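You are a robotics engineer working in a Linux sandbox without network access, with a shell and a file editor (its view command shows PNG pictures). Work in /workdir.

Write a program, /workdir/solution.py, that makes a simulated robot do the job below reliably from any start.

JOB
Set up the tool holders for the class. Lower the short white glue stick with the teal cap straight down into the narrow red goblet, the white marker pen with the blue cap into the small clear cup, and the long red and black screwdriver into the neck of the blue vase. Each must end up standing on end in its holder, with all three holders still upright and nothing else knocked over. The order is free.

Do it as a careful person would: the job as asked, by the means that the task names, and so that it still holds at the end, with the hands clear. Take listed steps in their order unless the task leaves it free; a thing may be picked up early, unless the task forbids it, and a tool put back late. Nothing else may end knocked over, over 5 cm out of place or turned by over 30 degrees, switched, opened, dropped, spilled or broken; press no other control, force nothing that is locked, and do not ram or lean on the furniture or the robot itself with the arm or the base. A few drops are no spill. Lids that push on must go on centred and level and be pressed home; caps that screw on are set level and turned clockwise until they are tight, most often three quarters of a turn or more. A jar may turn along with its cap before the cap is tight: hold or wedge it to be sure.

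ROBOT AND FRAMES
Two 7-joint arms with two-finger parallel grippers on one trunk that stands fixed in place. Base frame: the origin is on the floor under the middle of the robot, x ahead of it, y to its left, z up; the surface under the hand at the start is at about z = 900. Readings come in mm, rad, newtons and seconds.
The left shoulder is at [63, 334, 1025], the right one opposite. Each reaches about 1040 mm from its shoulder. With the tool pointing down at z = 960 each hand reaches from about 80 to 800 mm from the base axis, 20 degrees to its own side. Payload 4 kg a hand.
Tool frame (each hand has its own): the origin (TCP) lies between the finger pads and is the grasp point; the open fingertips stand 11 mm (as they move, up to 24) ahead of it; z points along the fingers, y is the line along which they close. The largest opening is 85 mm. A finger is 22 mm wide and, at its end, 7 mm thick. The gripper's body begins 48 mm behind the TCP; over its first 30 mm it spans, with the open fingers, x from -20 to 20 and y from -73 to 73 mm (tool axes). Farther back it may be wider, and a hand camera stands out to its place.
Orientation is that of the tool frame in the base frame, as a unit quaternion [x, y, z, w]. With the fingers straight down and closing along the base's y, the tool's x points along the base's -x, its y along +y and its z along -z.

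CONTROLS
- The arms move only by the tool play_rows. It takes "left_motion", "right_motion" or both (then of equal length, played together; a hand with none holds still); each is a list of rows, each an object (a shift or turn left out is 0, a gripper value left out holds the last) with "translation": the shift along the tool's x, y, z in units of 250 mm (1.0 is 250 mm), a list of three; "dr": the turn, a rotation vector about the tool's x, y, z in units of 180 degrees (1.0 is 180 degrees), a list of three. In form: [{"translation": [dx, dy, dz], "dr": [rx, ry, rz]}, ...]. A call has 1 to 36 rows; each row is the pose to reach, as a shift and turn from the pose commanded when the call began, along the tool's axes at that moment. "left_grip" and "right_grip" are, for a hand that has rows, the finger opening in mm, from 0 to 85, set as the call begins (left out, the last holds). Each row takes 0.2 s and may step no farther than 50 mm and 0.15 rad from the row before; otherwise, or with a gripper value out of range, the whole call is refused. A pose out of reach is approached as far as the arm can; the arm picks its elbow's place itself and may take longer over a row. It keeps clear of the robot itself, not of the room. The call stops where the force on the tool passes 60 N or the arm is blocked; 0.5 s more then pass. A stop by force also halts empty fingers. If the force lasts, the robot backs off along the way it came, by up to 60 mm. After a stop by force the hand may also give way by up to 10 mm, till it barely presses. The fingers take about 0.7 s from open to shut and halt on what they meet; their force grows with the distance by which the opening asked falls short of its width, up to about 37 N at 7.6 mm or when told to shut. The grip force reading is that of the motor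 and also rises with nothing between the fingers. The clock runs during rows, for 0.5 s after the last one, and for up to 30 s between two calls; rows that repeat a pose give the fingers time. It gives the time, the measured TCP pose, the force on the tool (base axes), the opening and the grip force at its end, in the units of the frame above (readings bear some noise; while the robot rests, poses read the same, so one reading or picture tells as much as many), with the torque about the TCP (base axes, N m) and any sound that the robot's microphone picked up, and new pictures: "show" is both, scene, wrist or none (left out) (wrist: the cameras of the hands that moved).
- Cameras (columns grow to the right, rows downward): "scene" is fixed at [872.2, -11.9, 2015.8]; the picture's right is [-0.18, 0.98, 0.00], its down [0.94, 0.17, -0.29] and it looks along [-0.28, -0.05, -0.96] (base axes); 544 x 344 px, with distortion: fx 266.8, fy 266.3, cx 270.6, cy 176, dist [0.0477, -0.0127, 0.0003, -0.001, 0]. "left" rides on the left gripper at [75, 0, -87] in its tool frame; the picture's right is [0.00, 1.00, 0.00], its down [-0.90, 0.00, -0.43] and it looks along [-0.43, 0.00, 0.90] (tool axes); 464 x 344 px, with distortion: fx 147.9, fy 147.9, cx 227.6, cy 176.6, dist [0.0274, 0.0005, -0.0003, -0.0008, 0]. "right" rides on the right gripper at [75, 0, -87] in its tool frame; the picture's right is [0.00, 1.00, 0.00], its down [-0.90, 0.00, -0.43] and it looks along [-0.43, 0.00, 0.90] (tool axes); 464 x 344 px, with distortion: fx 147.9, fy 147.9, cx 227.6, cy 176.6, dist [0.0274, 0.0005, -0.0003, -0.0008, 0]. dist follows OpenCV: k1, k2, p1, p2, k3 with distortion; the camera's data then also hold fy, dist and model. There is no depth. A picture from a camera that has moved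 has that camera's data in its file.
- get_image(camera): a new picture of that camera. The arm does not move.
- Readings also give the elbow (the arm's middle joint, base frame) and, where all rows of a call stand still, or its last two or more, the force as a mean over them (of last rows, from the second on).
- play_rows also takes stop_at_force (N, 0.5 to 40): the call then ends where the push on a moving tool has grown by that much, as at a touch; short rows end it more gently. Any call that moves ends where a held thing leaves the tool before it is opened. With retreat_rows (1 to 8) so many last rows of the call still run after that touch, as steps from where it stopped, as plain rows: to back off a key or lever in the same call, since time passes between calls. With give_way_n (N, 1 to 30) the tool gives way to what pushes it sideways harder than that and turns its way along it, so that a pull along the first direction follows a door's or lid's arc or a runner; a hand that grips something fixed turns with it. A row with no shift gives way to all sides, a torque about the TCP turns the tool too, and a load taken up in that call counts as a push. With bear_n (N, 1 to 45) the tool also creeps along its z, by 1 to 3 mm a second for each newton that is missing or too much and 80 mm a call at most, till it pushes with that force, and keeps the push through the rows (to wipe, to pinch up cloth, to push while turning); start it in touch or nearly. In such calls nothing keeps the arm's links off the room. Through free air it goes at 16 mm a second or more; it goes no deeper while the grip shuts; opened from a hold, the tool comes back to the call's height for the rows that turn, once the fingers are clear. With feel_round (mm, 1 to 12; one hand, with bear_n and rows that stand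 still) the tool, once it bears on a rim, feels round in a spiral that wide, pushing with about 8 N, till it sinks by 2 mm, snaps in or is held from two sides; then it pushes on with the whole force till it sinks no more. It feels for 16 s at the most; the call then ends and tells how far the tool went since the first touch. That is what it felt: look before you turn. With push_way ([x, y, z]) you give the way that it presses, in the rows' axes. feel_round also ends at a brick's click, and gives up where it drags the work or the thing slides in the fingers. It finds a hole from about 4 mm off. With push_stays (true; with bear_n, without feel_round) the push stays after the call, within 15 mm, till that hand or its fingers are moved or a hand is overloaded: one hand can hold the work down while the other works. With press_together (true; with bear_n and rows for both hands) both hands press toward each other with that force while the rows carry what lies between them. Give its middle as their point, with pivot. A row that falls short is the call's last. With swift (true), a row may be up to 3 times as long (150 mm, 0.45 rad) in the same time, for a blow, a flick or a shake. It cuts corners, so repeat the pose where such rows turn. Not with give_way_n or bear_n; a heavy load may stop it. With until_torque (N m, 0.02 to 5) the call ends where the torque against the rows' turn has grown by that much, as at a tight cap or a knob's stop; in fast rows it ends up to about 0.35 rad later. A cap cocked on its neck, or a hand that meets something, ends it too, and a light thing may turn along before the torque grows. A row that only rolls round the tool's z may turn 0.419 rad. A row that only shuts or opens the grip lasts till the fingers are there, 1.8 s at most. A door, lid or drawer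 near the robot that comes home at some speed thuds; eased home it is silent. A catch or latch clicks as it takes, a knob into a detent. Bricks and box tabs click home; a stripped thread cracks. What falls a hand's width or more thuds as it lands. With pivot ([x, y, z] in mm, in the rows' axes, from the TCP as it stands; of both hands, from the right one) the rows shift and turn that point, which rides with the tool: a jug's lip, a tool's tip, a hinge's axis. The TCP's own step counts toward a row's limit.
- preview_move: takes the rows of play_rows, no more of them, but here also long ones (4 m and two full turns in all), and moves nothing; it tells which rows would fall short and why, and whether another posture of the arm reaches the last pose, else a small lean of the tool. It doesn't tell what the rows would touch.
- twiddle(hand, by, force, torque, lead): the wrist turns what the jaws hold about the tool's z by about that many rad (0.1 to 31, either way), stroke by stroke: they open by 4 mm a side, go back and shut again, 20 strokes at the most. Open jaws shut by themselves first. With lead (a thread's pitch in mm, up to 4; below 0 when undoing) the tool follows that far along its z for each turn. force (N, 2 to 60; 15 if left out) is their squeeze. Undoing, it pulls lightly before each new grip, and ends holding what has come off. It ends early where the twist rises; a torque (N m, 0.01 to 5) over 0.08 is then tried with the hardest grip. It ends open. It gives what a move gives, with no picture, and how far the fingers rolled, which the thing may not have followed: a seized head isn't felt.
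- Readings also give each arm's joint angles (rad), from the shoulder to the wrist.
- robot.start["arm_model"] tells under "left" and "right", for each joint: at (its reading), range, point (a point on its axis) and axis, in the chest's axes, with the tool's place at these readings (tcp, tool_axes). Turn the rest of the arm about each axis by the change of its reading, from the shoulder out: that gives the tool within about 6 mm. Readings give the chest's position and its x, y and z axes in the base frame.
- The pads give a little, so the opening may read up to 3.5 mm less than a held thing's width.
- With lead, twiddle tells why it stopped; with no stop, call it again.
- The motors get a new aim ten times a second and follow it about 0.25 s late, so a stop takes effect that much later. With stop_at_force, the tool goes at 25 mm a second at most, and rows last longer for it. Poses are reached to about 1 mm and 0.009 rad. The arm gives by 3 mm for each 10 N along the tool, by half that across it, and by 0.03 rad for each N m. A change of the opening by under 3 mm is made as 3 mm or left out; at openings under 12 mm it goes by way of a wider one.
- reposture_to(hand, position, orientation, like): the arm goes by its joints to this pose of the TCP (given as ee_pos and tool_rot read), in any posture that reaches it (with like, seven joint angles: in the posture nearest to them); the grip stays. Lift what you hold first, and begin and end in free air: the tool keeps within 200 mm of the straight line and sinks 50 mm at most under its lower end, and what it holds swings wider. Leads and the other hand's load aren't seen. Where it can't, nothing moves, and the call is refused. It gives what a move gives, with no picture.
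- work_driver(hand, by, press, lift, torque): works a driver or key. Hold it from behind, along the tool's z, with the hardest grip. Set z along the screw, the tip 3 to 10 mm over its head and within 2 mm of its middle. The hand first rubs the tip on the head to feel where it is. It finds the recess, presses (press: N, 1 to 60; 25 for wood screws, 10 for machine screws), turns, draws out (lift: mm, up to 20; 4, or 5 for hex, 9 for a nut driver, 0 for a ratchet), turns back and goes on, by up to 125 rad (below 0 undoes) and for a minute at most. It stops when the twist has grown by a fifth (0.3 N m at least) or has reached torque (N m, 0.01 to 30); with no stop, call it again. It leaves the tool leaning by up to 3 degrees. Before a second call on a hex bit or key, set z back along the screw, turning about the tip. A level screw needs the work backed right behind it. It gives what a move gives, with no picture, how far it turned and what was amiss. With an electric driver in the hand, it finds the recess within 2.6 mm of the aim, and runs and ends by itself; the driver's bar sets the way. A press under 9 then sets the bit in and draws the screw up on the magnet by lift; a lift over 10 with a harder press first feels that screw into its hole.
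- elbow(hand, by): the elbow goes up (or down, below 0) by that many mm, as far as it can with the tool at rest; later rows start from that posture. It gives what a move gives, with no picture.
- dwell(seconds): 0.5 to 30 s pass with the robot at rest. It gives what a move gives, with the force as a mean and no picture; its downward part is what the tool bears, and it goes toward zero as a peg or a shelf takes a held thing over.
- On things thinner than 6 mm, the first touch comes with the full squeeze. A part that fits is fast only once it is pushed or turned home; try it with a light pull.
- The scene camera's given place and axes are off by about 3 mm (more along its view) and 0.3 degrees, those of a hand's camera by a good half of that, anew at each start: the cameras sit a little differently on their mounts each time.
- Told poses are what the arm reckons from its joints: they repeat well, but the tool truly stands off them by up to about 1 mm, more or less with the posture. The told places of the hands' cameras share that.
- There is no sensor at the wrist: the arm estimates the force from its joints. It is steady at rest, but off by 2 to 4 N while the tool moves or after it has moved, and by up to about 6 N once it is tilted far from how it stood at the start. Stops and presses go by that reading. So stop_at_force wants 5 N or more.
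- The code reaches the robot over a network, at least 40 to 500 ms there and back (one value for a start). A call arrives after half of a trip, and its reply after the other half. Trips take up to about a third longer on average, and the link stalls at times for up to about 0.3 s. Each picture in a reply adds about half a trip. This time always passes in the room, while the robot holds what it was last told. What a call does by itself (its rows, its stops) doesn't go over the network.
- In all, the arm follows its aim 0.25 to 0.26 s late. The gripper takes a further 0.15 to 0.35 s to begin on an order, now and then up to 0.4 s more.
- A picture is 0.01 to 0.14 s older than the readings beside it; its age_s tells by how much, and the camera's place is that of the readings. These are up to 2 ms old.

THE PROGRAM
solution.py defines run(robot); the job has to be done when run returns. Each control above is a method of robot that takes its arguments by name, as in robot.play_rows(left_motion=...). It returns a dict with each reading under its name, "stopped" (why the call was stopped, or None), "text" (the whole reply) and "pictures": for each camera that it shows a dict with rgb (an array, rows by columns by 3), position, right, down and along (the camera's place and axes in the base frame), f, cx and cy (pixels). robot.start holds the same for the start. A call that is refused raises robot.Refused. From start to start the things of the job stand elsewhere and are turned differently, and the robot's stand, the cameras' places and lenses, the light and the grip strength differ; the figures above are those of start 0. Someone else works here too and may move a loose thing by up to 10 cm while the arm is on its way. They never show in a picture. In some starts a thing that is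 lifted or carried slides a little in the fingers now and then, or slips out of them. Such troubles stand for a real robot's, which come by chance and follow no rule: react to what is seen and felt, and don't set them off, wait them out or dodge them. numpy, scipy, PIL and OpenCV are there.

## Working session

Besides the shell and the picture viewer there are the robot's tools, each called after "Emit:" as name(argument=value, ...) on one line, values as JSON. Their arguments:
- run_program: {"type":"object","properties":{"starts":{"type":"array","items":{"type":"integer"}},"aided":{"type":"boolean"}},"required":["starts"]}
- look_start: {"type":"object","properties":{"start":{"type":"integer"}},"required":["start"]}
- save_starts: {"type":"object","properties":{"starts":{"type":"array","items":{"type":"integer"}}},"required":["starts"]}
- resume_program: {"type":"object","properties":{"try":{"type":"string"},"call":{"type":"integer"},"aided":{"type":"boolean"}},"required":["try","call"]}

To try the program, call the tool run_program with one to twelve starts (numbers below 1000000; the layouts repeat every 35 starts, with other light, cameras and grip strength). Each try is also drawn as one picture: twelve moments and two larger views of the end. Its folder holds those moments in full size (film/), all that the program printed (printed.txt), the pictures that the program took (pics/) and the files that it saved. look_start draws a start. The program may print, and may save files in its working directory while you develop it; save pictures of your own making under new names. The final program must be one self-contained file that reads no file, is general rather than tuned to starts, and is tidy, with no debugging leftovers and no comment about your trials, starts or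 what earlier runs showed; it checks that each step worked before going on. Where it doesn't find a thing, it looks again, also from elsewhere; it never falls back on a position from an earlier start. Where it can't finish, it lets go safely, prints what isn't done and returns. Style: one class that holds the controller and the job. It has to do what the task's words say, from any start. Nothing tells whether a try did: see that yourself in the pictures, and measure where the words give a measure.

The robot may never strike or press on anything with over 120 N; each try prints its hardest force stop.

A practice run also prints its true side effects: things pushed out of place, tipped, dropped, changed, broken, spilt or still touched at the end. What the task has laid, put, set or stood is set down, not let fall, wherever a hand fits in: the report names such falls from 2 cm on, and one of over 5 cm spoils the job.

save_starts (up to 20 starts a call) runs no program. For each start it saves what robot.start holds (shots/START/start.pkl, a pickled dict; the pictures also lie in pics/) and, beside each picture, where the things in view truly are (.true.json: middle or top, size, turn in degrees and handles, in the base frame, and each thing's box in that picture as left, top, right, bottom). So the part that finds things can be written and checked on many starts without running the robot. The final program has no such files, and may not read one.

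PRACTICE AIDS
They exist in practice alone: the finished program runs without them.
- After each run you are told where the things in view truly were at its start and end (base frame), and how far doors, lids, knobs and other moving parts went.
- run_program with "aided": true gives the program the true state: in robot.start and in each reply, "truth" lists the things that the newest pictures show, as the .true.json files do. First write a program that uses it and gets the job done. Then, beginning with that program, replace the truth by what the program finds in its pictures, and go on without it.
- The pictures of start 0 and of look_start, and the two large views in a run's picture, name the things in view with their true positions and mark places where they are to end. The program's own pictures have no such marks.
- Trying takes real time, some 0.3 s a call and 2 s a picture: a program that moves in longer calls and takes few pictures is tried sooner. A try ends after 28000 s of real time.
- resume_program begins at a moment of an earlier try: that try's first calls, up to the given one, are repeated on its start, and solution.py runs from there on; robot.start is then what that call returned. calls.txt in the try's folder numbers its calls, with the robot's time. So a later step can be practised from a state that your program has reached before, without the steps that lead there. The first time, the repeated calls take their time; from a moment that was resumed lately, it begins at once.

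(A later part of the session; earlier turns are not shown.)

```bash
cd /workdir && sed -n 350,700p src/j_job.py
```

```text
        raise RuntimeError(f"the {name} wasn't found")

    def measure_grip(self):
        """Finds how the load lies in the fingers now; gives the view."""
        view, (tcp, frame) = self.snap(self.hand), self.tool()
        fit = fit_held(self.load.name, self.load_pose(), view, tcp, frame)
        if fit.score > 0.25:
            self.load.grip = (fit.pose[0] - tcp) @ frame, fit.pose[1] @ frame
        return view

    # ------------------------------------------------------------ planning

    def stances(self, hand, tcp, frame, cost, rise, opening, **contact):
        """The ways to come straight down by `rise` to these poses, each with its posture on top and its cost."""
        arm = self.arms[hand]
        q, index = postures(arm, tcp, frame) if len(tcp) else ([], None)
        if not len(q):
            return None
        top, tcp, frame = q, tcp[index], frame[index]
        for part in (1 / 3, 2 / 3, 1):
            top, reached = settle(arm, top, tcp + part * rise * UP, frame, 3)
        gaps = np.minimum(*(self.gaps(hand, posture, opening, **contact) for posture in (q, top)))
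        cost = cost[index] + self.crowding(gaps) + np.maximum(self.strain(hand, q), self.strain(hand, top))
        cost += 2 * np.maximum(abs(top - q).max(1) - 0.5, 0)
        for tried in self.tried:
            cost += 0.8 * ((frame * tried).sum((1, 2)) > 2.85)
        good = reached & (gaps.min(1) > self.least_gap) & (top[:, 3] > 0.3)
        return Record(tcp=tcp[good], frame=frame[good], top=top[good], cost=cost[good]) if good.any() else None

    def pick_stances(self, hand, name, hold, slant):
        """The ways to take the thing at s = hold, with its axis slanting so from the fingers."""
        pose, axis = self.poses[name], np.array([np.sin(slant), 0, np.cos(slant)])
        width, opening = width_at(name, hold), min(passing_width(name, hold, pose[1]) + SPARE_OPENING, 85)
        tcp, frame = tool_poses((PINCH - hold * axis, axis), pose)
        height = np.minimum(fingertip_height(tcp, frame, width), fingertip_height(tcp, frame, opening))
        tcp = tcp + frame[:, :, 2] * (np.maximum(2 - height, 0) / np.minimum(frame[:, 2, 2], -0.1))[:, None]
        lean = abs(frame[:, 2, 1])
        good = (point_at(pose, hold)[2] - TABLE - 6 > lean * (opening / 2 + 7)) & (height > -12)
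        stances = self.stances(hand, tcp[good], frame[good], 4 * lean[good], PICK_RISE, opening, picking=name)
        return stances and Record(**vars(stances), hand=hand, hold=hold, width=width, opening=opening)

    def put_stances(self, hand, load, goal):
        """The ways to bring the load down to a goal."""
        tcp, frame = tool_poses(load.grip, goal.pose)
        short = np.maximum(goal.rim - fingertip_height(tcp, frame, load.width), 0)
        tcp, good = tcp + short[:, None] * UP, short < MOST_FALL
        return self.stances(hand, tcp[good], frame[good], goal.cost + 0.1 * short[good], goal.rise,
                            passing_width(load.name, load.hold, goal.pose[1]) + RELEASE, load=load, into=goal.into)

    def picks(self, name):
        ways = product(HANDS, [name], SHAPES[name].holds, np.radians(np.arange(0, 360, 10)))
        return [stances for way in ways if (stances := self.pick_stances(*way))]

    def plan(self, name, goals):
        """The best hand and grip for moving the thing to one of the goals, or None."""
        pose, plans = self.poses[name], []
        for picks, goal in product(self.picks(name), goals):
            tcp, frame = picks.tcp[picks.cost.argmin()], picks.frame[picks.cost.argmin()]
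            load = Record(name=name, grip=((pose[0] - tcp) @ frame, pose[1] @ frame), width=picks.width,
                          hold=picks.hold, origin=pose)
            puts = self.put_stances(picks.hand, load, goal)
            if puts:
                cost = (picks.cost + 0.2 * np.linalg.norm(picks.top - self.joints(picks.hand), axis=1)
                        + (puts.cost + CARRYING * cdist(picks.top, puts.top, "chebyshev")).min(1)
                        + self.awkwardness(load, goal) + (picks.hand != self.hand))
                best = cost.argmin()
                plans.append(Record(hand=picks.hand, tcp=picks.tcp[best], frame=picks.frame[best], top=picks.top[best],
                                    opening=picks.opening, load=load, goal=goal, cost=cost[best]))
        return min(plans, key=lambda plan: plan.cost, default=None)

    @staticmethod
    def awkwardness(load, goal):
        """A cost for grips that are off balance or with which the hand camera sees little of the holder."""
        length = length_of(load.name)
        if goal.into == "bench":
            return 0.04 * np.linalg.norm(middle_of(load.name, load.grip) - PINCH)
        beyond = 30 + length_of(goal.into) / 2
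        sight = point_at(load.grip, -beyond if goal.pose[1][2] > 0 else length + beyond) - CAMERA
        return np.interp(np.arctan2(sight[0], sight[2]), [-0.6, -0.3, 0, 0.25, 0.4, 0.8], [4, 1.5, 0, 0, 0.7, 5])

    def bench_goal(self, pose, cost=0.0):
        return Record(pose=pose, into="bench", rim=1, rise=PICK_RISE, cost=cost)

    def holder_goals(self, name, holder, depth):
        """The goals of standing the tool in the holder: foot first or, if it has two holds, top first."""
        bottom = np.append(self.poses[holder][0][:2], TABLE + depth)
        poses = [(bottom, UP), (bottom + length_of(name) * UP, -UP)][:SHAPES[name].ends]
        return [Record(pose=pose, into=holder, rim=length_of(holder) + 3, rise=length_of(holder) - depth + 30,
                       cost=1.0 * i) for i, pose in enumerate(poses)]

    def free_places(self, name, count=5):
        """Places on the bare bench, clear of everything, near the thing."""
        cells = map_cells().reshape(-1, 3)
        room = np.minimum(self.bare.ravel(), self.field[..., 0].ravel())
        for other, pose in self.poses.items():
            if other != name:
                room = np.minimum(room, distance_to(other, pose, cells + 40 * UP) - 20)
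        start = middle_of(name, self.load_pose() if self.load else self.poses[name])
        reach = np.min([np.linalg.norm(cells - arm.shoulder, axis=1) for arm in self.arms.values()], 0)
        worth = np.minimum(room, length_of(name) / 2 + 25) - 0.05 * np.linalg.norm(cells - start, axis=1)
        worth[(room < length_of(name) / 2) | (reach > 780) | (reach < 280)] = -np.inf
        places = []
        while len(places) < count and np.isfinite(worth.max()):
            places.append(cells[worth.argmax()])
            worth[np.linalg.norm(cells - places[-1], axis=1) < 80] = -np.inf
        return places

    def plan_turning(self, name, goals):
        """A plan that lays the thing down so that it can then be taken to one of the goals."""
        pose = self.poses[name]
        for place in self.free_places(name) if self.picks(name) else []:
            stops = []
            for axis in lying_axes(name, 8):
                self.poses[name] = bench_pose(name, place, axis)
                onward = self.plan(name, goals)
                if onward:
                    stops.append(self.bench_goal(self.poses[name], onward.cost))
            self.poses[name] = pose
            plan = self.plan(name, stops)
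            if plan:
                return plan
        self.stale, self.least_gap = self.least_gap < LEAST_GAP, LEAST_GAP / 2
        raise RuntimeError(f"there is no way to take the {name} and bring it to its place")

    def nearest_hand(self, name):
        middle = middle_of(name, self.poses[name])
        return min(HANDS, key=lambda hand: np.linalg.norm(middle - self.arms[hand].shoulder) - 150 * (hand == self.hand))

    # ------------------------------------------------------------ handling

    def pick(self, name, plan):
        """Takes the thing as planned and lifts it."""
        self.tried.append(plan.frame)
        self.travel(plan.top)
        for height in (30, 0):
            view = self.snap(self.hand)
            if self.review(view) or not self.stays(name, view):
                self.slide(plan.tcp + PICK_RISE * UP, plan.frame)
                raise RuntimeError("something has been moved")
            self.set_fingers(plan.opening)
            if self.slide(plan.tcp + height * UP, plan.frame, 5, stop_at_force=9) > 5:
                self.slide(plan.tcp + PICK_RISE * UP, plan.frame)
                raise RuntimeError(f"the fingers didn't get to the {name}")
        self.set_fingers(0)
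        if not -9 < self.opening() - plan.load.width < 6:
            self.let_go(plan.opening)
            raise RuntimeError(f"the fingers didn't close on the {name}")
        (tcp, frame), pose = self.tool(), self.poses.pop(name)
        self.load = plan.load
        self.load.grip, self.load.width = ((pose[0] - tcp) @ frame, pose[1] @ frame), self.opening()
        self.lift(PICK_RISE)
        self.measure_grip()

    def bring(self, name, goals):
        """Brings the thing to one of the goals, or else lays it down to suit the hand; tells whether it got there."""
        plan = self.plan(name, goals)
        self.use(plan.hand if plan else self.nearest_hand(name))
        self.locate(name, plan.top if plan else None)
        direct = self.plan(name, goals)
        plan = direct or self.plan_turning(name, goals)
        self.use(plan.hand)
        self.pick(name, plan)
        self.put(plan.goal)
        return plan is direct

    def aim(self, goal):
        """The tool pose, turned least from the present one, that has the load at the goal."""
        if goal.into != "bench":
            holder = self.poses[goal.into]
            if holder[1][2] < 0.9:
                raise RuntimeError(f"the {goal.into} doesn't stand upright")
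            goal.pose = np.append(point_at(holder, 0.7 * length_of(goal.into))[:2], goal.pose[0][2]), goal.pose[1]
        _, frame = self.tool()
        frame = Rotation.align_vectors([goal.pose[1]], [frame @ self.load.grip[1]])[0].as_matrix() @ frame
        return goal.pose[0] - frame @ self.load.grip[0], frame

    def lower(self, goal, view):
        """Lowers the load from over the goal, watching it and the holder; tells whether it got down."""
        heights = [goal.rise, goal.rise - 16] + ([] if goal.into == "bench" else [30])
        for height, following in zip(heights, heights[1:] + [None]):
            views = [view] if height == goal.rise else [self.snap(self.hand)] if height == 30 else [
                self.snap("scene"), self.measure_grip()]
            if goal.into != "bench" and not all(self.stays(goal.into, view) for view in views):
                return False
            tcp, frame = self.aim(goal)
            if moved(self.load.name, (goal.pose[0] + height * UP, goal.pose[1]), self.load_pose()) > 3:
                self.slide(tcp + height * UP, frame, 5)
            end = following or max(goal.rim - fingertip_height(tcp, frame, self.load.width), 1)
            if self.slide(tcp + end * UP, frame, 4, stop_at_force=8) > (5 if following else MOST_FALL + 3 - end):
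                return False
        return True

    def put(self, goal):
        """Brings the load over the goal, lowers it straight down and lets go."""
        name = self.load.name
        for _ in range(5):
            self.aim(goal)
            stances, grip = self.put_stances(self.hand, self.load, goal), self.load.grip
            if stances is None:
                raise RuntimeError(f"the {name} can't be brought to its place as it is held")
            best = (stances.cost + CARRYING * abs(stances.top - self.joints(self.hand)).max(1)).argmin()
            self.tried.append(stances.frame[best])
            self.travel(stances.top[best])
            top, view = self.tool()[0], self.measure_grip()
            if moved(name, grip, self.load.grip) > 20:
                continue
            if self.lower(goal, view):
                self.poses[name] = self.load_pose()
                return self.let_go(max(self.opening(), passing_width(name, self.load.hold, goal.pose[1])) + RELEASE)
            self.lift(top[2] - self.tool()[0][2])
            self.review(self.measure_grip())
            if goal.into != "bench":
                self.locate(goal.into)
        raise RuntimeError(f"the {name} didn't go down into its place")

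    def let_go(self, opening):
        self.load = None
        self.set_fingers(opening)
        self.lift(PICK_RISE)
        self.set_fingers(85)

    def empty_hand(self):
        """Sets a load down where it was taken from, or else on a free place, and opens the fingers."""
        if self.load:
            name = self.load.name
            self.measure_grip()
            axes = [*([UP] if "standing" in SHAPES[name].rests else []), *lying_axes(name, 12), self.load_pose()[1]]
            poses = [self.load.origin] + [bench_pose(name, *where) for where in product(self.free_places(name), axes)]
            for goal in map(self.bench_goal, poses):
                if self.put_stances(self.hand, self.load, goal):
                    return self.put(goal)
            raise RuntimeError(f"there is no place to set the {name} down")
        self.set_fingers(85)

    # ------------------------------------------------------------ the job

    def stands(self, holder):
        """Whether the holder stands upright, and where it was found if it had to be righted."""
        foot, axis = self.poses[holder]
        return axis[2] > 0.9 and np.linalg.norm(foot - self.homes.get(holder, foot)) < 40

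    def stand_up(self, holder):
        """Takes the next step to having a holder upright where it was found, with its foot on bare wood."""
        spot = np.append(point_at(self.poses[holder], 0.28 * length_of(holder))[:2], TABLE)
        home = self.homes.setdefault(holder, spot)
        distance, heading = combinations([9, 18, 28], np.radians(np.arange(0, 360, 15)))
        shifts = np.vstack([np.zeros(3), distance[:, None] * level(heading)])
        cost = 0.1 * np.linalg.norm(shifts, axis=1)
        for other, pose in self.poses.items():
            if other != holder:
                cost += 0.5 * np.maximum(40 - distance_to(other, pose, home + shifts + 80 * UP), 0)
        if np.linalg.norm(spot - home) > 100:
            view = self.look_at(home, [], 220, None)
            cost += 40 * sample(view.valid - wood_map(view), project(view, home + shifts[:, None] + shifts)[0]).mean(1)
        goals = []
        while np.isfinite(cost.min()) and len(goals) < 4:
            best = cost.argmin()
            goals.append(self.bench_goal(bench_pose(holder, home + shifts[best], UP), cost[best]))
            cost[np.linalg.norm(shifts - shifts[best], axis=1) < 15] = np.inf
        self.bring(holder, goals)

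    def advance(self, name, holder, depth):
        """Looks at the holder and does the next thing that it takes to have the tool standing in it."""
        self.empty_hand()
        if self.stale or not {name, holder} <= set(self.poses):
            self.survey()
        if not {name, holder} <= set(self.poses):
            raise RuntimeError(f"the {name} and the {holder} haven't both been found")
        if name not in self.stowed:
            plan = self.stands(holder) and self.plan(name, self.holder_goals(name, holder, depth))
            self.use(plan.hand if plan else self.nearest_hand(holder))
        views = self.locate(holder)
        if not self.stands(holder):
            self.stowed.discard(name)
            return self.stand_up(holder)
        self.homes.pop(holder, None)
        if self.sees_stowed(name, holder, depth, views):
            self.stowed.add(name)
            self.done.add(name)
        else:
            self.stowed.discard(name)
            if self.bring(name, self.holder_goals(name, holder, depth)):
                self.stowed.add(name)

    def sees_stowed(self, name, holder, depth, views):
        """Whether the tool stands in its holder; if it should and isn't seen to, looks from other sides."""
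        while True:
            fit = fit_stowed(name, holder, self.poses[holder], depth, views[-2:])
            if fit.score > 0.3:
                self.poses[name] = fit.pose
            if fit.score > 0.3 or name not in self.stowed or len(views) > 4:
                return fit.score > 0.3
            views.append(self.look_at(point_at(self.poses[holder], length_of(holder)), views, 250, None))

    def step_back(self):
        """Takes the hand clear and checks that the filled holders still stand as they did."""
        self.empty_hand()
        self.park()
        scene = self.snap("scene")
        self.done = {name for name, holder, _ in PAIRS if name in self.done and self.stays(holder, scene)}

    @staticmethod
    def attempt(step, *arguments):
        try:
            step(*arguments)
        except RuntimeError as setback:
            print(f"Setback: {setback}")

    def stow(self, name, holder, depth):
        self.tried, self.least_gap, self.surveys = [], LEAST_GAP, 0
        for _ in range(MOST_ATTEMPTS):
            if name in self.done or self.surveys == MOST_SURVEYS:
                break
            self.attempt(self.advance, name, holder, depth)

    def give_up_load(self):
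        """Lowers a load for which no place was found until it touches, and lets go."""
        tcp, frame = self.tool()
        self.slide(np.append(tcp[:2], TABLE), frame, 5, stop_at_force=8)
        self.let_go(self.opening() + RELEASE)

    def run(self):
        for _ in range(2):
            for pair in PAIRS:
                self.stow(*pair)
            self.attempt(self.step_back)
            if len(self.done) == len(PAIRS):
                return
        if self.load:
            self.attempt(self.give_up_load)
        for name, holder, _ in PAIRS:
            if name not in self.done:
                print(f"Not done: the {name} wasn't seen standing in the {holder}")


def run(robot):
    HolderJob(robot).run()
```

```bash
cd /workdir && cat src/c_view.py src/d_find.py
```

```text
# ---------------------------------------------------------------- pictures

def project(view, points):
    """Pixel (column, row) and depth of points."""
    seen = (points - view.eye) @ view.matrix.T
    return seen[..., :2] / np.maximum(seen[..., 2:], 1), seen[..., 2]


def rays(view):
    """The step along each pixel's line of sight for 1 mm of depth."""
    rows, columns = np.indices(view.valid.shape)
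    return np.dstack([columns, rows, np.ones_like(rows)]) @ np.linalg.inv(view.matrix).T


def sample(image, pixels):
    """Interpolated values of the image at the pixels, 0 outside of it."""
    flat = pixels.reshape(-1, 2)
    padded = np.zeros((len(flat) // 1024 + 1, 1024, 2), np.float32)
    padded.reshape(-1, 2)[:len(flat)] = np.clip(flat, -9, 9999)
    values = cv2.remap(image, padded, None, cv2.INTER_LINEAR)
    return values.reshape(-1, *image.shape[2:])[:len(flat)].reshape(pixels.shape[:-1] + image.shape[2:])


def cover(mask, view, corners):
    """Marks in the mask the pixels that the convex hull of the corners takes up."""
    pixels, depth = project(view, corners)
    if (depth > 5).sum() > 2:
        hull = cv2.convexHull(np.round(np.clip(pixels[depth > 5], -9999, 9999) * 8).astype(np.int32))
        cv2.fillConvexPoly(mask, hull, 1, shift=3)


def gripper_parts(opening):
    """Corners, in the tool frame, of the convex parts of the gripper that its own camera sees."""
    half, tip = opening / 2, fingertip(opening)
    slabs = [(11, [(half, tip), (half + 8, tip), (half + 10, tip - 38), (half, tip - 38)]),
             (13.5, [(half + 2, tip - 50), (half + 6, tip - 22), (half + 14, tip - 22), (half + 31, tip - 48)]),
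             (19.5, [(half + 1, tip - 42), (half + 8, tip - 38), (half + 14, tip - 46), (20, -84), (5, -76)]),
             (13.5, [(half + 19, tip - 50), (half + 26, tip - 44), (half + 33, tip - 50), (68, -88), (50, -88)]),
             (21, [(0, -65), (22, -65), (30, -90), (0, -90)]),
             (37, [(0, -62), (9, -62), (17, -72), (30, -110), (0, -110)])]
    return [np.array([(x, side * y, z) for x in (-wide, wide) for y, z in outline])
            for wide, outline in slabs for side in (1, -1)]


def make_view(picture, in_the_way):
    """The picture without distortion, with its colours told against those of the wooden bench.

    in_the_way lists convex parts of the robot; the pixels that they hide are not valid.
    """
    inner = np.array([[picture["f"], 0, picture["cx"] - 0.5], [0, picture["fy"], picture["cy"] - 0.5], [0, 0, 1]])
    axes = np.linalg.svd([picture["right"], picture["down"], picture["along"]])
    height, width = picture["rgb"].shape[:2]
    maps = cv2.initUndistortRectifyMap(inner, np.array(picture["dist"], float), None, inner, (width, height),
                                       cv2.CV_32FC1)
    rgb = np.clip(cv2.remap(picture["rgb"].astype(np.float32), *maps, cv2.INTER_CUBIC,
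                            borderMode=cv2.BORDER_REPLICATE), 0, 255)
    view = Record(eye=np.array(picture["position"], float), matrix=inner @ axes[0] @ axes[2], focal=picture["f"],
                  rgb=rgb, floor=0)
    hidden = np.zeros((height, width), np.uint8)
    for corners in in_the_way:
        cover(hidden, view, corners)
    inside = (maps[0] > 1) & (maps[0] < width - 2) & (maps[1] > 1) & (maps[1] < height - 2)
    view.valid = (inside & (cv2.dilate(hidden, np.ones((5, 5), np.uint8)) == 0)).astype(np.float32)

    red, green, blue = cv2.split(np.log(cv2.GaussianBlur(rgb, (0, 0), 0.6) + 12))
    tone = np.dstack([red - green, blue - green, np.maximum(np.maximum(red, green), blue)])
    wooden = (view.valid > 0) & (abs(tone[..., 0] - 0.3) < 0.2) & (abs(tone[..., 1] + 0.6) < 0.3) & (green > 4.2)
    view.wood = np.median(tone[wooden], 0) if wooden.sum() > 500 else np.float32([0.3, -0.6, 5.3])
    view.tone = tone - view.wood
    return view


def mount_error(views):
    """How far a hand camera sits off its told place (tool axes), judged by where it sees the open finger pads."""
    corners = np.array([(12, -24), (12, 12), (-12, 12), (-12, -24)])
    x, z = np.concatenate([np.linspace(*pair, 12)[2:-2] for pair in zip(corners, corners[1:])]).T
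    edges = np.concatenate([np.stack([x, 0 * x + y, z], 1) for y in (43.5, -43.5)])
    shades = [np.log(view.rgb.mean(2) + 12) for view in views]
    slope = np.mean([np.minimum(np.hypot(cv2.Sobel(shade, -1, 1, 0), cv2.Sobel(shade, -1, 0, 1)), 3)
                     for shade in shades], 0)
    errors = np.stack(combinations(*[np.arange(-6, 6.1, 0.3)] * 3), 1)
    tcp, frame = views[0].tool
    pixels = project(views[0], tcp + (edges - errors[:, None]) @ frame.T)[0]
    return errors[sample(cv2.GaussianBlur(slope, (0, 0), 0.7), pixels).sum(1).argmax()]


def robot_parts(arms, reading, camera):
    """The convex parts of the robot that may hide things from this camera."""
    spokes = unit([(x, y, z) for x in (-1, 0, 1) for y in (-1, 0, 1) for z in (-1, 0, 1)])
    parts = []
    for hand, arm in arms.items():
        opening = reading[hand + "_width"]
        tool_balls = np.zeros((0, 4)) if hand == camera else np.vstack([hand_balls(opening), finger_balls(opening)])
        middles, radii = arm_balls(arm, reading[hand + "_joint angles"], tool_balls)
        parts += [middle + radius * spokes for middle, radius in zip(middles[0], radii)]
        if hand == camera:
            turn = Rotation.from_quat(reading[hand + "_tool_rot"])
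            parts += [turn.apply(part) + reading[hand + "_ee_pos"] for part in gripper_parts(opening)]
    return parts


def thing_parts(name, pose, margin):
    """The convex parts of a thing, grown by a margin."""
    first = unit(np.cross(pose[1], [0.6, 0.7, 0.3]))
    spokes = Rotation.from_rotvec(np.outer(np.arange(16) * np.pi / 8, pose[1])).apply(first)
    s, radius = np.array(SHAPES[name].outline, float).T
    s[[0, -1]] += [-margin, margin]
    rings = point_at(pose, s)[:, None] + (radius[:, None, None] + margin) * spokes
    return list(np.concatenate([rings[:-1], rings[1:]], 1))


def over_wood(view):
    """The view of the bench's wood alone, bare or behind clear plastic, without soft shadows."""
    valid = view.valid * ((abs(view.tone @ GREY - 0.03) < 0.37) & (abs(view.tone) < [0.22, 0.5, 0.9]).all(2))
    around = cv2.GaussianBlur(np.dstack([view.tone * valid[..., None], valid + 1e-3]), (0, 0), 5)
    return Record(**{**vars(view), "valid": valid, "tone": 1.3 * (view.tone - around[..., :3] / around[..., 3:])})


def without(view, parts):
    """The view with the pixels that these convex parts take up made invalid."""
    hidden = np.zeros(view.valid.shape, np.uint8)
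    for corners in parts:
        cover(hidden, view, corners)
    return Record(**{**vars(view), "valid": view.valid * (hidden == 0)})


# ---------------------------------------------------------------- finding things

def likeness(colour, tone):
    middle, spread = np.float32(TONES[colour])
    return np.exp(-0.5 * np.maximum((((tone - middle) / spread) ** 2).sum(-1) - 1, 0))


def edge_evidence(colour, inner, outer):
    """How much (0 to 1) two tones look like the inside and outside of a part of this colour."""
    if colour in TONES:
        return likeness(colour, inner) * (1 - 0.85 * likeness(colour, outer))
    greyer = (inner - outer) @ GREY
    if colour == "steel":
        return np.interp(greyer, [0.04, 0.2, 0.7, 1], [0, 1, 1, 0])
    darker = np.maximum(outer[..., 2] - inner[..., 2], 0)
    return (np.interp(greyer + 0.45 * darker, [0.025, 0.065], [0, 1]) * np.interp(darker, [0.28, 0.45], [1, 0])
            * np.interp(outer @ GREY, [0.15, 0.3], [1, 0]))


def is_clear(name):
    return SHAPES[name].bands[0][1] == "clear"


def band_at(name, s):
    return np.searchsorted([end for end, _ in SHAPES[name].bands[:-1]], s)


def band_evidence(name, band, inner, outer):
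    """edge_evidence for rows of tones, each by the colour of its band."""
    evidence = np.zeros(inner.shape[:-1], np.float32)
    for i, (_, colour) in enumerate(SHAPES[name].bands):
        evidence[band == i] = edge_evidence(colour, inner[band == i], outer[band == i])
    return evidence


def rough_scores(name, feet, axes, views, slack=6):
    """How well many poses agree with the pictures, judged by a few points in and round each, steel left out."""
    length = length_of(name)
    first = max(end * (colour == "steel") for end, colour in SHAPES[name].bands)
    s = first + np.r_[np.linspace(0.04, 0.96, 9).repeat(2), 1e-3, 1] * (length - first)
    side, end = np.r_[np.tile([1, -1], 9), 0, 0], np.r_[np.zeros(18), -1, 1]
    radius, band = radius_at(name, s), band_at(name, s)
    total, weight = np.zeros((2, len(s), len(feet)), np.float32)
    for view in views:
        sight = feet + axes * length / 2 - view.eye
        across = unit(np.cross(axes, sight))
        beyond = np.cross(axes, across) * np.sign((sight * axes).sum(1, keepdims=True))
        out = side[:, None, None] * across + end[:, None, None] * beyond
        pixels = [project(view, feet + np.multiply.outer(s + way * end, axes)
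                          + np.maximum(radius + way, 0)[:, None, None] * out)[0] for way in (-slack, slack)]
        seen = sample(view.valid, pixels[0]) * sample(view.valid, pixels[1])
        seen *= feet[:, 2] + np.outer(s, axes[:, 2]) > view.floor
        seen *= np.minimum(2.5 * view.focal / np.linalg.norm(sight, axis=1), 1.5)
        total += seen * band_evidence(name, band, *(sample(view.tone, p) for p in pixels))
        weight += seen
    shares = [(total[band == i].sum(0) / (weight[band == i] + 0.3).sum(0) + 0.03) ** np.mean(band == i)
              for i in set(band)]
    return np.prod(shares, 0)


def contour(name, pose, eye):
    """Points of the outline and of the bands' borders that are seen from the eye.

    With each come the way along the contour, a way out of its band, and that band.
    """
    foot, axis = pose
    height = (eye - foot) @ axis
    toward = eye - foot - height * axis
    off = max(np.linalg.norm(toward), 1e-3)
    toward = unit(toward + 1e-4 * np.cross(axis, [0.6, 0.8, 0.1]))
    length = length_of(name)
    profile = np.array([(0, 0), *SHAPES[name].outline, (length, 0)], float)
    steps = unit(np.diff(profile, axis=0))

    def facing(s, radius, angle, step):
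        return step[..., 0] * (off * np.cos(angle) - radius) - step[..., 1] * (height - s)

    s = np.arange(1.5, length, 3.0)
    step = steps[np.searchsorted(profile[:, 0], s) - 1]
    cos = (radius_at(name, s) + step[:, 1] / step[:, 0] * (height - s)) / off
    # Rows: s, angle round the axis, (ds, dr, round) along the contour, (ds, dr) outward.
    rows = [(at, sign * np.arccos(c), *d, 0, -d[1], d[0])
            for at, c, d in zip(s, cos, step) if abs(c) < 1 for sign in (1, -1)]
    for (at, radius), before, after in zip(profile[1:-1], steps, steps[1:]):
        if before[0] * after[1] < before[1] * after[0]:
            angles = np.arange(0, 2 * np.pi, 3 / radius)
            rim = (facing(at, radius, angles, before) * facing(at, radius, angles, after) < 0) | is_clear(name)
            outward = (0, 1) if is_clear(name) else unit(before - after)
            rows += [(at, angle, 0, 0, 1, *outward) for angle in angles[rim]]
    outline_rows = len(rows)
    for at, _ in SHAPES[name].bands[:-1]:
        angles = np.linspace(-1, 1, 7)
        front = facing(at, radius_at(name, at), angles, np.array([1.0, 0])) > 0.25 * np.hypot(off, height - at)
        rows += [(at + 0.01, angle, 0, 0, 1, -1, 0) for angle in angles[front]]
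    s, angle, *ways = np.array(rows).T[..., None]
    radial = toward * np.cos(angle) + np.cross(axis, toward) * np.sin(angle)
    points = foot + s * axis + radius_at(name, s) * radial
    along = ways[0] * axis + ways[1] * radial + ways[2] * np.cross(axis, radial)
    outward = ways[3] * axis + ways[4] * radial

    travel = np.arange(-length, length, 4.0)
    probes = points[:, None] + unit(eye - points)[:, None] * travel[:, None] - foot
    up = probes @ axis
    within = (up > 0.5) & (up < length - 0.5) & ((probes ** 2).sum(2) - up ** 2 < (radius_at(name, up) - 0.7) ** 2)
    within[outline_rows:, travel < 3] = False
    seen = ~within.any(1) | is_clear(name)
    return points[seen], along[seen], outward[seen], band_at(name, s[seen, 0])


def contour_edges(name, pose, view, reach):
    """Where the picture has the edges that belong to the contour, looking `reach` pixels either way.

    Gives per contour point: its place, how its offset changes with its place, the offset of the
    edge in pixels, how sure that is (0 to 1), its band and how much it counts; then the share of
    the contour that is in sight.
    """
    points, along, outward, band = contour(name, pose, view.eye)
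    pixels, depth = project(view, points)
    tangent = project(view, points + along)[0] - pixels
    normal = unit(tangent)[:, ::-1] * [1, -1]
    normal *= np.sign((normal * (project(view, points + outward)[0] - pixels)).sum(1, keepdims=True))
    offsets = np.arange(-round(2 * reach) - 4, round(2 * reach) + 5) / 2
    line = pixels[:, None] + normal[:, None] * offsets[:, None]
    valid = sample(view.valid, line) > 0.99
    seen = valid[:, abs(offsets) <= 2].all(1) & (depth > 15) & (points[:, 2] > view.floor)
    tone, rgb, valid = sample(view.tone, line[seen]), sample(view.rgb, line[seen]), valid[seen]
    evidence = band_evidence(name, band[seen], tone[:, :-8], tone[:, 8:]) * valid[:, :-8] * valid[:, 8:]
    strength = np.linalg.norm(rgb[:, 2:-6] - rgb[:, 6:-2], axis=2)
    weight = np.sqrt(evidence) * strength ** 3 * np.exp(-2 * (offsets[4:-4] / reach) ** 2) + 1e-9
    weight /= weight.sum(1, keepdims=True)
    slope = (normal @ view.matrix[:2] - (normal * pixels).sum(1, keepdims=True) * view.matrix[2]) / depth[:, None]
    steel = np.array([colour == "steel" for _, colour in SHAPES[name].bands])[band[seen]]
    size = np.linalg.norm(tangent[seen], axis=1) * np.where(steel, 0.4 * (abs(tone[:, -1] @ GREY) < 0.2), 1)
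    return (points[seen], slope[seen], weight @ offsets[4:-4], (weight * evidence).sum(1) * (size > 0), band[seen],
            size, seen.sum() / max(len(seen), 1))


def fit_pose(name, pose, views, freedom, frame=np.eye(3), pivot=None, search=8.0):
    """Draws the pose onto the edges in the pictures, from up to `search` mm away.

    freedom gives the shifts along and the turns about the frame's axes that are to be expected.
    The result has the pose, its score (0 to 1), how many whole contours' worth was in sight, how
    far the two together put it beyond chance, and the length of contour in the pictures.
    """
    pivot = middle_of(name, pose) if pivot is None else pivot
    views = [over_wood(view) for view in views] if is_clear(name) else views
    stiffness = np.diag(1 / np.maximum(freedom, 1e-4) ** 2)
    change, now = np.zeros(6), pose
    for span in search * np.array([1, 1, 0.7, 0.5, 0.35, 0.25, 0, 0, 0]):
        normal, pull = stiffness.copy(), -stiffness @ change
        sure_of, seen_of, sighted = *np.zeros((2, len(SHAPES[name].bands))), 0.0
        for view in views:
            scale = view.focal / np.linalg.norm(middle_of(name, now) - view.eye)
            points, slope, offset, sure, band, size, share = contour_edges(name, now, view, max(span * scale, 2.5))
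            rows = np.hstack([slope @ frame, np.cross(points - pivot - frame @ change[:3], slope) @ frame])
            weight = 0.3 * sure / (1 + (offset / max(span * scale / 2, 1)) ** 2)
            normal += rows.T @ (rows * weight[:, None])
            pull += rows.T @ (1.3 * offset * weight)
            np.add.at(sure_of, band, size * sure * np.exp(-0.5 * (offset / max(1.2, 1.2 * scale)) ** 2))
            np.add.at(seen_of, band, size)
            sighted += share
        change += np.linalg.solve(normal, pull)
        turn = Rotation.from_rotvec(frame @ change[3:])
        now = pivot + frame @ change[:3] + turn.apply(pose[0] - pivot), turn.apply(pose[1])
    score = np.prod((sure_of / (seen_of + 1e-6) + 0.02) ** (seen_of / (seen_of.sum() + 1e-6))) * (sighted > 0.1)
    support = (score - SHAPES[name].chance) * np.sqrt(min(sighted, 3))
    return Record(pose=now, score=score, sighted=sighted, support=support, length=seen_of.sum())


def fit_resting(name, pose, views, search=8.0):
    return fit_pose(name, pose, views, [30, 30, 0.8, 0, 0, 0.3], search=search)


def fit_propped(name, pose, views):
    """Like fit_resting, for a thing that may lie on or lean against something; that is less likely."""
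    fit = fit_pose(name, pose, views, [30, 30, 10, 0.2, 0.2, 0.3], search=12)
    fit.support -= 0.1
    return fit


def find_resting(name, views, middle=(0, 0), within=1150, tries=6):
    """The best fits of the thing at rest on the bench within this distance of a place."""
    x, y = np.meshgrid(*[np.arange(-within, within, 6.0)] * 2)
    cells = np.dstack([x + middle[0], y + middle[1], 0 * x])
    inside = (np.hypot(x, y) < within) & (cells[..., 0] > -150) & (np.linalg.norm(cells, axis=2) > 220)
    key, colour = SHAPES[name].key, SHAPES[name].bands[band_at(name, SHAPES[name].key)][1]
    feet, axes = [], []
    for rest in SHAPES[name].rests:
        ways = {"standing": UP[None], "inverted": -UP[None], "lying": lying_axes(name, 36)}[rest]
        spots = cells[inside] + UP * point_at(bench_pose(name, 0, ways[0]), key)
        total, weight = np.zeros((2, len(spots)))
        for view in views:
            pixels = project(view, spots)[0]
            total += sample(key_map(view, colour) * view.valid, pixels)
            weight += sample(view.valid, pixels)
        share = np.zeros(inside.shape)
        share[inside] = total / (weight + 0.5)
        standing_out = (share - 0.6 * ndimage.uniform_filter(share, 21))[inside]
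        spots = spots[np.argsort(-standing_out)[:min((standing_out > 0.2).sum(), 3000, 30000 // len(ways))]]
        feet.append((spots[:, None] - key * ways).reshape(-1, 3))
        axes.append(np.tile(ways, (len(spots), 1)))
    feet, axes = np.concatenate(feet), np.concatenate(axes)
    scores, fits = rough_scores(name, feet, axes, views), []
    least = 0.55 * scores.max(initial=0.2)
    while len(fits) < tries and scores.max(initial=0) > least:
        best = scores.argmax()
        fits.append(fit_resting(name, (feet[best], axes[best]), views))
        scores[(np.linalg.norm(feet + key * axes - point_at((feet[best], axes[best]), key), axis=1) < 30)
               & (axes @ axes[best] > 0.9)] = 0
    return sorted(fits, key=lambda fit: -fit.support)


def fit_held(name, pose, view, tcp, frame):
    """The best fit of a thing between the fingers, where it may have stayed in, slid from or swung from this pose."""
    pinch = point_at(pose, (tcp + 14 * frame[:, 2] - pose[0]) @ pose[1])
    swing, slide, shift = combinations(np.radians(np.arange(-88, 89, 4)), np.arange(-36, 37, 4), np.arange(-12, 13, 4))
    turn = Rotation.from_rotvec(np.outer(swing, frame[:, 1]))
    feet = pinch + turn.apply(point_at(pose, slide) + np.outer(shift, np.cross(pose[1], frame[:, 1])) - pinch)
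    axes = turn.apply(pose[1])
    scores = rough_scores(name, feet, axes, [view], 3) - 0.1 * abs(swing) - 0.001 * (abs(slide) + abs(shift))
    starts = [pose]
    for _ in range(10):
        best = scores.argmax()
        starts.append((feet[best], axes[best]))
        scores[(abs(swing - swing[best]) < 0.15) & (abs(slide - slide[best]) < 5)] = -1
    stayed = fit_pose(name, pose, [view], [1, 2, 1, 0.02, 0.01, 0.02], frame, pinch, 3)
    fits = [stayed] + [fit_pose(name, start, [view], [5, 2, 5, 0.02, 0.1, 0.02], frame, pinch, 5) for start in starts]
    longest = max(fit.length for fit in fits) + 1
    return max(fits, key=lambda fit: (fit.score - 0.25) * fit.length / longest + 0.04 * (fit is stayed)
               - 0.1 * np.linalg.norm(fit.pose[1] - pose[1]))


def fit_stowed(name, holder, holder_pose, depth, views):
    """The best fit of a tool that stands in its holder, with its lower end at this depth."""
    mouth, room = point_at(holder_pose, length_of(holder)), radius_at(holder, length_of(holder)) - 9
    views = [Record(**{**vars(view), "floor": 0 if is_clear(holder) else mouth[2] - 12}) for view in views]
    x, y, foot_x, foot_y, rise = combinations(*[np.linspace(-room, room, 9)] * 2, *[[-0.5, 0, 0.5]] * 2, [-8, 0, 8])
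    feet = point_at(holder_pose, depth + rise) + room * np.stack([foot_x, foot_y, 0 * x], 1)
    axes = unit(mouth + np.stack([x, y, 0 * x], 1) - feet)
    fits = []
    for feet, axes in ((feet, axes), (feet + length_of(name) * axes, -axes))[:SHAPES[name].ends]:
        best = rough_scores(name, feet, axes, views, 4).argmax()
        fits.append(fit_pose(name, (feet[best], axes[best]), views, [6, 6, 6, 0.1, 0.1, 0.1], pivot=mouth))
    return max(fits, key=lambda fit: fit.score)


def key_map(view, colour):
    """How much each pixel looks like this colour."""
    if colour in TONES:
        return likeness(colour, view.tone)
    grey = cv2.GaussianBlur(view.tone @ GREY, (0, 0), 1.5)
    wooden = np.float32(abs(grey) < 0.2)
    around = cv2.blur(grey * wooden, (71, 71)) / (cv2.blur(wooden, (71, 71)) + 0.01)
    return np.float32(np.interp(grey - around, [0.02, 0.08, 0.33, 0.45], [0, 1, 1, 0]))
```

```bash
cd /workdir && cat src/e_stereo.py src/z_dev.py dev.py ed.py lg.sh show2.py
```

```text
# ---------------------------------------------------------------- what stands on the bench

def depth_map(view, others):
    """Depth of the pixels that show something standing above the bench, 0 elsewhere."""
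    size = view.valid.shape[::-1]
    back = np.linalg.inv(view.matrix)

    def mismatch(normal, distance):
        costs = []
        for other in others:
            warp = other.matrix @ (np.eye(3) + np.outer(view.eye - other.eye, normal) / distance) @ back
            moved = cv2.warpPerspective(other.detail, warp, size, flags=cv2.INTER_LINEAR | cv2.WARP_INVERSE_MAP)
            cost = cv2.transform(cv2.absdiff(moved, view.detail), np.float32([[1, 1, 1, 4]]))
            costs.append(cv2.blur(np.minimum(cost, 1.5), (7, 7)))
        best, second = costs[0], np.full_like(costs[0], 1.5)
        for cost in costs[1:]:
            best, second = np.minimum(best, cost), np.minimum(second, np.maximum(best, cost))
        return (best + second) / 2

    nearness = np.linspace(1 / 1500, 1 / 140, 90)
    costs = np.array([mismatch(view.matrix[2], 1 / near) for near in nearness])
    best = np.clip(costs.argmin(0), 1, len(nearness) - 2)
    before, cost, after = (np.take_along_axis(costs, best[None] + step, 0)[0] for step in (-1, 0, 1))
    between = np.clip((before - after) / (2 * (before + after - 2 * cost) + 1e-6), -0.5, 0.5)
    depth = 1 / np.interp(best + between, np.arange(len(nearness)), nearness)
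    texture = cv2.blur(np.minimum(abs(view.detail[..., :3]).sum(2), 1.5), (7, 7))
    sure = (cost < 0.55 * texture) & (texture > 0.3) & (cost < 0.75 * mismatch(UP, TABLE - view.eye[2]))
    return np.where(sure & view.edges, depth, 0).astype(np.float32)


def standing_points(views, scene):
    """Points on the edges of what stands on the bench, each confirmed from another place."""
    for view in views:
        smooth = cv2.GaussianBlur(view.rgb, (0, 0), 0.8) / np.exp(view.wood[2])
        detail = smooth - cv2.GaussianBlur(smooth, (0, 0), 3)
        detail /= np.sqrt(cv2.GaussianBlur((detail ** 2).sum(2), (0, 0), 3) + 0.05 ** 2)[..., None]
        view.detail = np.dstack([detail, cv2.erode(view.valid, np.ones((5, 5)))])
        slope = np.sqrt(sum((cv2.Sobel(smooth, -1, *way) ** 2).sum(2) for way in ((1, 0), (0, 1))))
        view.edges = (slope > 0.2) & (slope > 0.7 * cv2.dilate(slope, np.ones((3, 3)))) & (view.detail[..., 3] > 0)
    depths = []
    for view in views:
        apart = [np.linalg.norm(other.eye - view.eye) for other in views]
        others = [views[i] for i in np.argsort(apart) if 25 < apart[i] < 260][:4]
        depths.append(depth_map(view, others) if len(others) > 1 else np.zeros_like(view.valid))
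    found = []
    for view, depth in zip(views, depths):
        points = view.eye + rays(view)[depth > 0] * depth[depth > 0, None]
        points = points[points[:, 2] > TABLE + 12]
        votes = np.zeros(len(points))
        for other, its_depth in zip(views, depths):
            pixels, expected = project(other, points)
            votes += abs(sample(its_depth, pixels.round()) - expected) < 0.02 * expected
        found.append(points[votes >= 2])
    points = np.concatenate(found)
    points = points[~seen_through(points, views + [scene] * 5)]
    near, far = cKDTree(points).query(points, [14, 60])[0].T
    return points[(near < 16) & ((far < 45) | (points[:, 2] < TABLE + 100))]


def wood_map(view):
    return view.valid * (abs(view.tone) < [0.14, 0.2, 0.7]).all(2)


def seen_through(points, views):
    """Which of the points the views look straight through, onto bare wood."""
    through, seen = np.zeros((2, len(points)))
    for view in views:
        pixels = project(view, points)[0]
        through += sample(cv2.erode(wood_map(view), np.ones((7, 7))), pixels)
        seen += sample(view.valid, pixels)
    return through > 0.15 * seen + 0.5


def map_cells():
    return MAP_CORNER + CELL * np.dstack([*np.indices(MAP_SIZE[:2]), np.zeros(MAP_SIZE[:2])])


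def distance_field(points, closed):
    """Distances from all that lies under the points or over the closed cells of the map."""
    heights = np.where(closed, np.inf, -1)
    index = np.round((points - MAP_CORNER) / CELL).astype(int)
    index = index[((index[:, :2] >= 0) & (index[:, :2] < MAP_SIZE[:2])).all(1)]
    # What is seen to be tall may go on beyond the top of the pictures.
    np.maximum.at(heights, (index[:, 0], index[:, 1]), np.where(index[:, 2] * CELL > 300, np.inf, index[:, 2]))
    return CELL * ndimage.distance_transform_edt(np.arange(MAP_SIZE[2]) > heights[..., None]).astype(np.float32)


def bare_bench(views):
    """For each cell of the map, how far the largest patch of bare wood reaches all round it."""
    wooden, seen = np.zeros((2, *MAP_SIZE[:2]))
    for view in views:
        pixels = project(view, map_cells())[0]
        wooden += sample(wood_map(view), pixels)
        seen += sample(view.valid, pixels)
    reach = CELL * ndimage.distance_transform_edt(wooden > 0.6 * seen + 0.5)
    patches = ndimage.label(reach > 15)[0]
    return reach * (patches == np.bincount(patches[patches > 0], minlength=2).argmax())


def look_up(grid, points):
    index = np.moveaxis((points - MAP_CORNER) / CELL, -1, 0)[:grid.ndim]
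    return ndimage.map_coordinates(grid, index, order=1, mode="nearest")


# ---- development hooks
import pickle as _pk, time as _tm, traceback as _tb, builtins as _bi
_N={'glue stick':'glue stick','marker':'marker pen','screwdriver':'cross screwdriver','goblet':'faceted goblet','cup':'rinsing cup','vase':'fluted vase'}
_D=Record(pics=[],T={},log=[],job=None,t0=_tm.time(),extra={},fits=[])
def print(*a):
    _D.log.append('%5.0f %4.0f p%-3d '%(_D.job.reading['time'],_tm.time()-_D.t0,len(_D.pics)-1)+' '.join(map(str,a)))
def _r(x,n=0): return np.round(np.asarray(x,float),n).tolist() if n else np.round(x).astype(int).tolist()
def _err(name,pose):
    t=_D.T.get(_N[name])
    s='at %s tilt %.0f'%(_r(middle_of(name,pose)),np.degrees(np.arccos(np.clip(pose[1][2],-1,1))))
    return s+(' ERR %s truetilt %s'%(_r(middle_of(name,pose)-t['centre'],1),t['tilt']) if t else '')
class _Rob:
    def __init__(s,r): s.r=r; s.start=r.start; s.Refused=r.Refused
    def __getattr__(s,k):
        def f(**a):
            try: r=getattr(s.r,k)(**a)
            except s.Refused as e: print('  !! REFUSED',k,e,_r(_D.job.joints(_D.job.hand),2),_r(a.get('like',0),2),_r(a.get('position',0)));raise
            if k=='get_image':
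                _D.T.update({t['name']:t for t in r.get('truth',[]) if t['name'] in _N.values()})
                j=_D.job;c=a['camera']
                _D.pics.append(dict(r['pictures'][c],cam=c,T=dict(_D.T),poses=dict(j.poses),mount=j.mounts.get(c,UP*0).copy(),load=j.load and Record(**vars(j.load)),state={k:v for k,v in j.reading.items() if k not in('pictures','arm_model','truth')}))
            else:
                ex=[l for l in r['text'].split('\n') if l and not l.startswith(('time','left_','right_','chest','left joints','right joints'))]
                if r.get('stopped') or ex: print('  !!',k,(r.get('stopped') or '')[:70],[l for l in ex if not l.startswith('stopped')],r.get(_D.job.hand+'_ft_force'),r.get(_D.job.hand+'_width'))
            return r
        return f
def _wrap(obj,k,after):
    g=obj[k] if isinstance(obj,dict) else getattr(obj,k)
    def f(*a,**kw):
        r=g(*a,**kw); after(r,*a,**kw); return r
    if isinstance(obj,dict): obj[k]=f
    else: setattr(obj,k,f)
_G=globals()
_wrap(_G,'distance_field',lambda r,p,c:_D.extra.update(points=p,closed=c))
_wrap(_G,'bare_bench',lambda r,*a:_D.extra.update(bare=r))
_wrap(_G,'fit_resting',lambda r,*a,**k:(_D.fits.append('%.2f/%.1f'%(r.score,r.sighted)),setattr(_D,'last',r)))
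def _fl():
    s=' '.join(_D.fits[:5]);_D.fits.clear();return s
_wrap(_G,'fit_held',lambda r,n,*a,**k:print('  held %.2f/%.2f'%(r.score,r.sighted),_err(n,r.pose),'moved %.1f'%moved(n,a[0],r.pose),'w',_D.job.opening()))
_wrap(_G,'fit_stowed',lambda r,n,*a,**k:print('  stowedfit %.2f/%.2f'%(r.score,r.sighted),_err(n,r.pose)))
_wrap(_G,'find_resting',lambda r,n,v,*a,**k:(not a) and (print(' find',n,len(v),[round(float(f.score),2) for f in r[:4]],r and _err(n,r[0].pose)),_fl()))
_wrap(HolderJob,'spot',lambda r,s,n,v,*a,**k:print('  spot',n,r,len(v),_fl(),_err(n,s.poses[n])))
_wrap(HolderJob,'stays',lambda r,s,n,v,*a:(_tb.extract_stack()[-3].name not in('review','locate') or not r) and print('  stays',n,r,_fl(),_err(n,_D.last.pose),'moved %.1f'%moved(n,s.poses[n],_D.last.pose)) or _fl())
_wrap(_G,'mount_error',lambda r,v:print(' mount',_r(r,1)))
_wrap(HolderJob,'find_way',lambda r,s,g:s.load and print('  carry',_r(forward(s.arms[s.hand],r)[0]),'dq %.1f'%abs(g-s.joints(s.hand)).max()))
_wrap(HolderJob,'advance',lambda r,s,*a:print('advanced',a[0],a[0] in s.done))
def _pl(r,s,n,*a,**k):
    if _tb.extract_stack()[-3].name=='plan_turning' and (r is None or r.goal.pose[1][2]**2>.9): return
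    if r is None: print(' plan',n,None); return
    print(' plan',n,r.hand,'hold %d'%r.load.hold,'h%.0f p%.0f x%.1f'%(np.degrees(heading_of(r.frame[:,2])),np.degrees(np.arcsin(-np.clip(r.frame[2,2],-1,1))),r.frame[2,0]),r.goal.into,_r(r.goal.pose[0]),'cost %.1f'%r.cost)
_wrap(HolderJob,'plan',_pl)
def _sl(r,s,tcp,frame,*a,**k):
    e=s.tool()[0]-tcp
    if np.linalg.norm(e)>2: print('  slide',_r(tcp),'off',_r(e,1),'rot %.3f'%Rotation.from_matrix(s.tool()[1].T@frame).magnitude(),'F',s.reading[s.hand+'_ft_force'],'q',_r(s.joints(s.hand),2))
_wrap(HolderJob,'slide',_sl)
_wrap(HolderJob,'set_fingers',lambda r,s,o,*a,**k:o<20 and print('  grip',s.opening(),s.reading[s.hand+'_grip_force']))
def run(robot):
    j=_D.job=HolderJob(_Rob(robot));st=robot.start
    _D.T.update({t['name']:t for t in st.get('truth',[])});T0=dict(_D.T)
    _D.pics+=[dict(p,cam=c,T=T0,poses={},load=None,state={k:v for k,v in st.items() if k not in('pictures','arm_model','truth')}) for c,p in st['pictures'].items()]
    try: j.run()
    except Exception: print('CRASH',_tb.format_exc())
    print('end')
    open('log.txt','w').write('\n'.join(_D.log)+'\n')
    _pk.dump(dict(pics=_D.pics,truth=T0,arms=j.arms,start={k:v for k,v in st.items()},**_D.extra),open('pics.pkl','wb'))
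    _bi.print('\n'.join(l[:110] for l in _D.log if any(w in l for w in('Setback','CRASH','Not done','REFUSED'))))
import glob,pickle,time,sys,os
for f in sorted(glob.glob('/workdir/src/[a-y]_*.py')): exec(compile(open(f).read(),f,'exec'))
from grid import grid
NAMES={'glue stick':'glue stick','marker':'marker pen','screwdriver':'cross screwdriver','goblet':'faceted goblet','cup':'rinsing cup','vase':'fluted vase'}
def true_pose(name,T):
    t=T.get(NAMES[name])
    if t is None: return None
    c=np.array(t['centre']);L=length_of(name)
    if name=='marker' and t['tilt']==0: u=level(np.radians(t['yaw']))
    elif name=='screwdriver': u=unit(np.array(t['handles'][0])-c) if t['tilt'] else -level(np.radians(t['yaw']))
    elif t['tilt']==0: u=UP
    elif t['tilt']==180: u=-UP
    else: return None
    if abs(u[2])==1 and t['foot_top_z'][0]==900: c[2]=900+L/2
    return c-u*L/2,u
def view_of(D,p):
    if p['cam']!='scene' and 'mount' in p: p=dict(p,position=p['position']+Rotation.from_quat(p['state'][p['cam']+'_tool_rot']).apply(p['mount']))
    return make_view(p,robot_parts(D['arms'],p['state'],p['cam']))
def load(run):
    D=pickle.load(open(f'{run}/pics.pkl','rb'))
    V=[view_of(D,p) for p in D['pics']]
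    for v,p in zip(V,D['pics']): v.cam=p['cam']
    return V,D['truth']
SURV=sorted(glob.glob('/workdir/runs/00[56]_*'))
def topview(P,V,lo=(100,-700),hi=(1200,1000),res=2.5):
    X,Y=np.meshgrid(np.arange(hi[0],lo[0],-res),np.arange(hi[1],lo[1],-res),indexing='ij')
    im=sample(V.rgb,project(V,np.dstack([X,Y,X*0+900]))[0]).mean(2,keepdims=True).repeat(3,2)*0.7
    P=P[np.argsort(P[:,2])]
    col=cv2.applyColorMap((np.sqrt(np.clip((P[:,2]-900)/400,0,1))*255).astype(np.uint8)[:,None],cv2.COLORMAP_JET)[:,0,::-1]
    for p,c in zip(P,col): cv2.circle(im,(int((hi[1]-p[1])/res),int((hi[0]-p[0])/res)),1,c.tolist(),-1)
    return im
def job_at(run,i):
    run=glob.glob(f'/workdir/runs/{run}*')[0]
    D=pickle.load(open(run+'/pics.pkl','rb'))
    j=HolderJob(Record(start=D['start']));p=D['pics'][i]
    j.reading=p['state'];j.poses=dict(p['poses']);j.load=p['load'];j.hand=p['cam']
    cells=map_cells()
    j.field=distance_field(D['points'],D.get('closed',cells[...,0]>5000))
    j.parked={h:np.array(D['pics'][3]['state'][h+'_joint angles']) for h in HANDS}
    j.bare=D.get('bare')
    return j,D
def survey_of(run):
    """scene view, calibrated hand views and truth of the first survey of a run"""
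    D=pickle.load(open(run+'/pics.pkl','rb'));P=D['pics']
    if os.path.exists(run+'/log.txt'):
        last=[int(l.split()[2][1:]) for l in open(run+'/log.txt') if ' find vase' in l and int(l.split()[5])>5][0]
    else: last=len(P)-1
    P=P[3:last+1]
    V=[view_of(D,dict(p,mount=np.zeros(3))) for p in P]
    for h in HANDS:
        W=[v for v,p in zip(V,P) if p['cam']==h]
        for v,p in zip(V,P):
            if p['cam']==h: v.tool=np.array(p['state'][h+'_ee_pos']),Rotation.from_quat(p['state'][h+'_tool_rot']).as_matrix()
        if len(W)>3:
            e=mount_error(W)
            for v in W: v.eye+=v.tool[1]@e
    T=dict(D['truth']);T.update(P[-1].get('T',{}))
    return [v for v,p in zip(V,P) if p['cam']=='scene'][0],[v for v,p in zip(V,P) if p['cam']!='scene'],T
def sub(p,*pairs):
    p='/workdir/src/'+p
    s=open(p).read()
    for a,b in pairs:
        assert s.count(a)==1,(p,a,s.count(a))
        s=s.replace(a,b)
    open(p,'w').write(s)
def method(name,text,p='j_job.py'):
    """replace the def called name (top level or method) by text"""
    import ast
    p='/workdir/src/'+p
    s=open(p).read();L=s.split('\n')
    n=[n for n in ast.walk(ast.parse(s)) if isinstance(n,ast.FunctionDef) and n.name==name]
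    n=max(n,key=lambda n:n.col_offset) if name=='run' else n[0]
    a=min([n.lineno]+[d.lineno for d in n.decorator_list])
    L[a-1:n.end_lineno]=text.strip('\n').split('\n')
    open(p,'w').write('\n'.join(L))
#!/bin/bash
# lg.sh RUN from to : log lines for picture numbers from..to
awk -v a=$2 -v b=$3 '{p=substr($3,2)+0; if(p>=a&&p<=b) print}' runs/$1/log.txt | cut -c12- | sed 's/truetilt/tt/; s/, /,/g; s/  */ /g' | cut -c1-${4:-150}
# show2.py RUN:i RUN:j ... 
exec(open('/workdir/show.py').read().split("if __name__")[0])
ims=[];C={}
A=sys.argv[1:]
S=1.6 if len(A)<=4 else 1.1 if len(A)<=9 else 0.85
for a in A:
    r,i=a.split(':')
    if r not in C: C[r]=pickle.load(open(glob.glob(f'/workdir/runs/{r.replace("s","_start")}')[0]+'/pics.pkl','rb'))
    ims.append(overlay(C[r],int(i),S))
w=max(i.shape[1] for i in ims); ims=[np.pad(i,((0,0),(0,w-i.shape[1]),(0,0))) for i in ims]
grid(ims,'/workdir/view/a.png',2 if len(A)<=4 else 3 if len(A)<=9 else 4,1,A)
```

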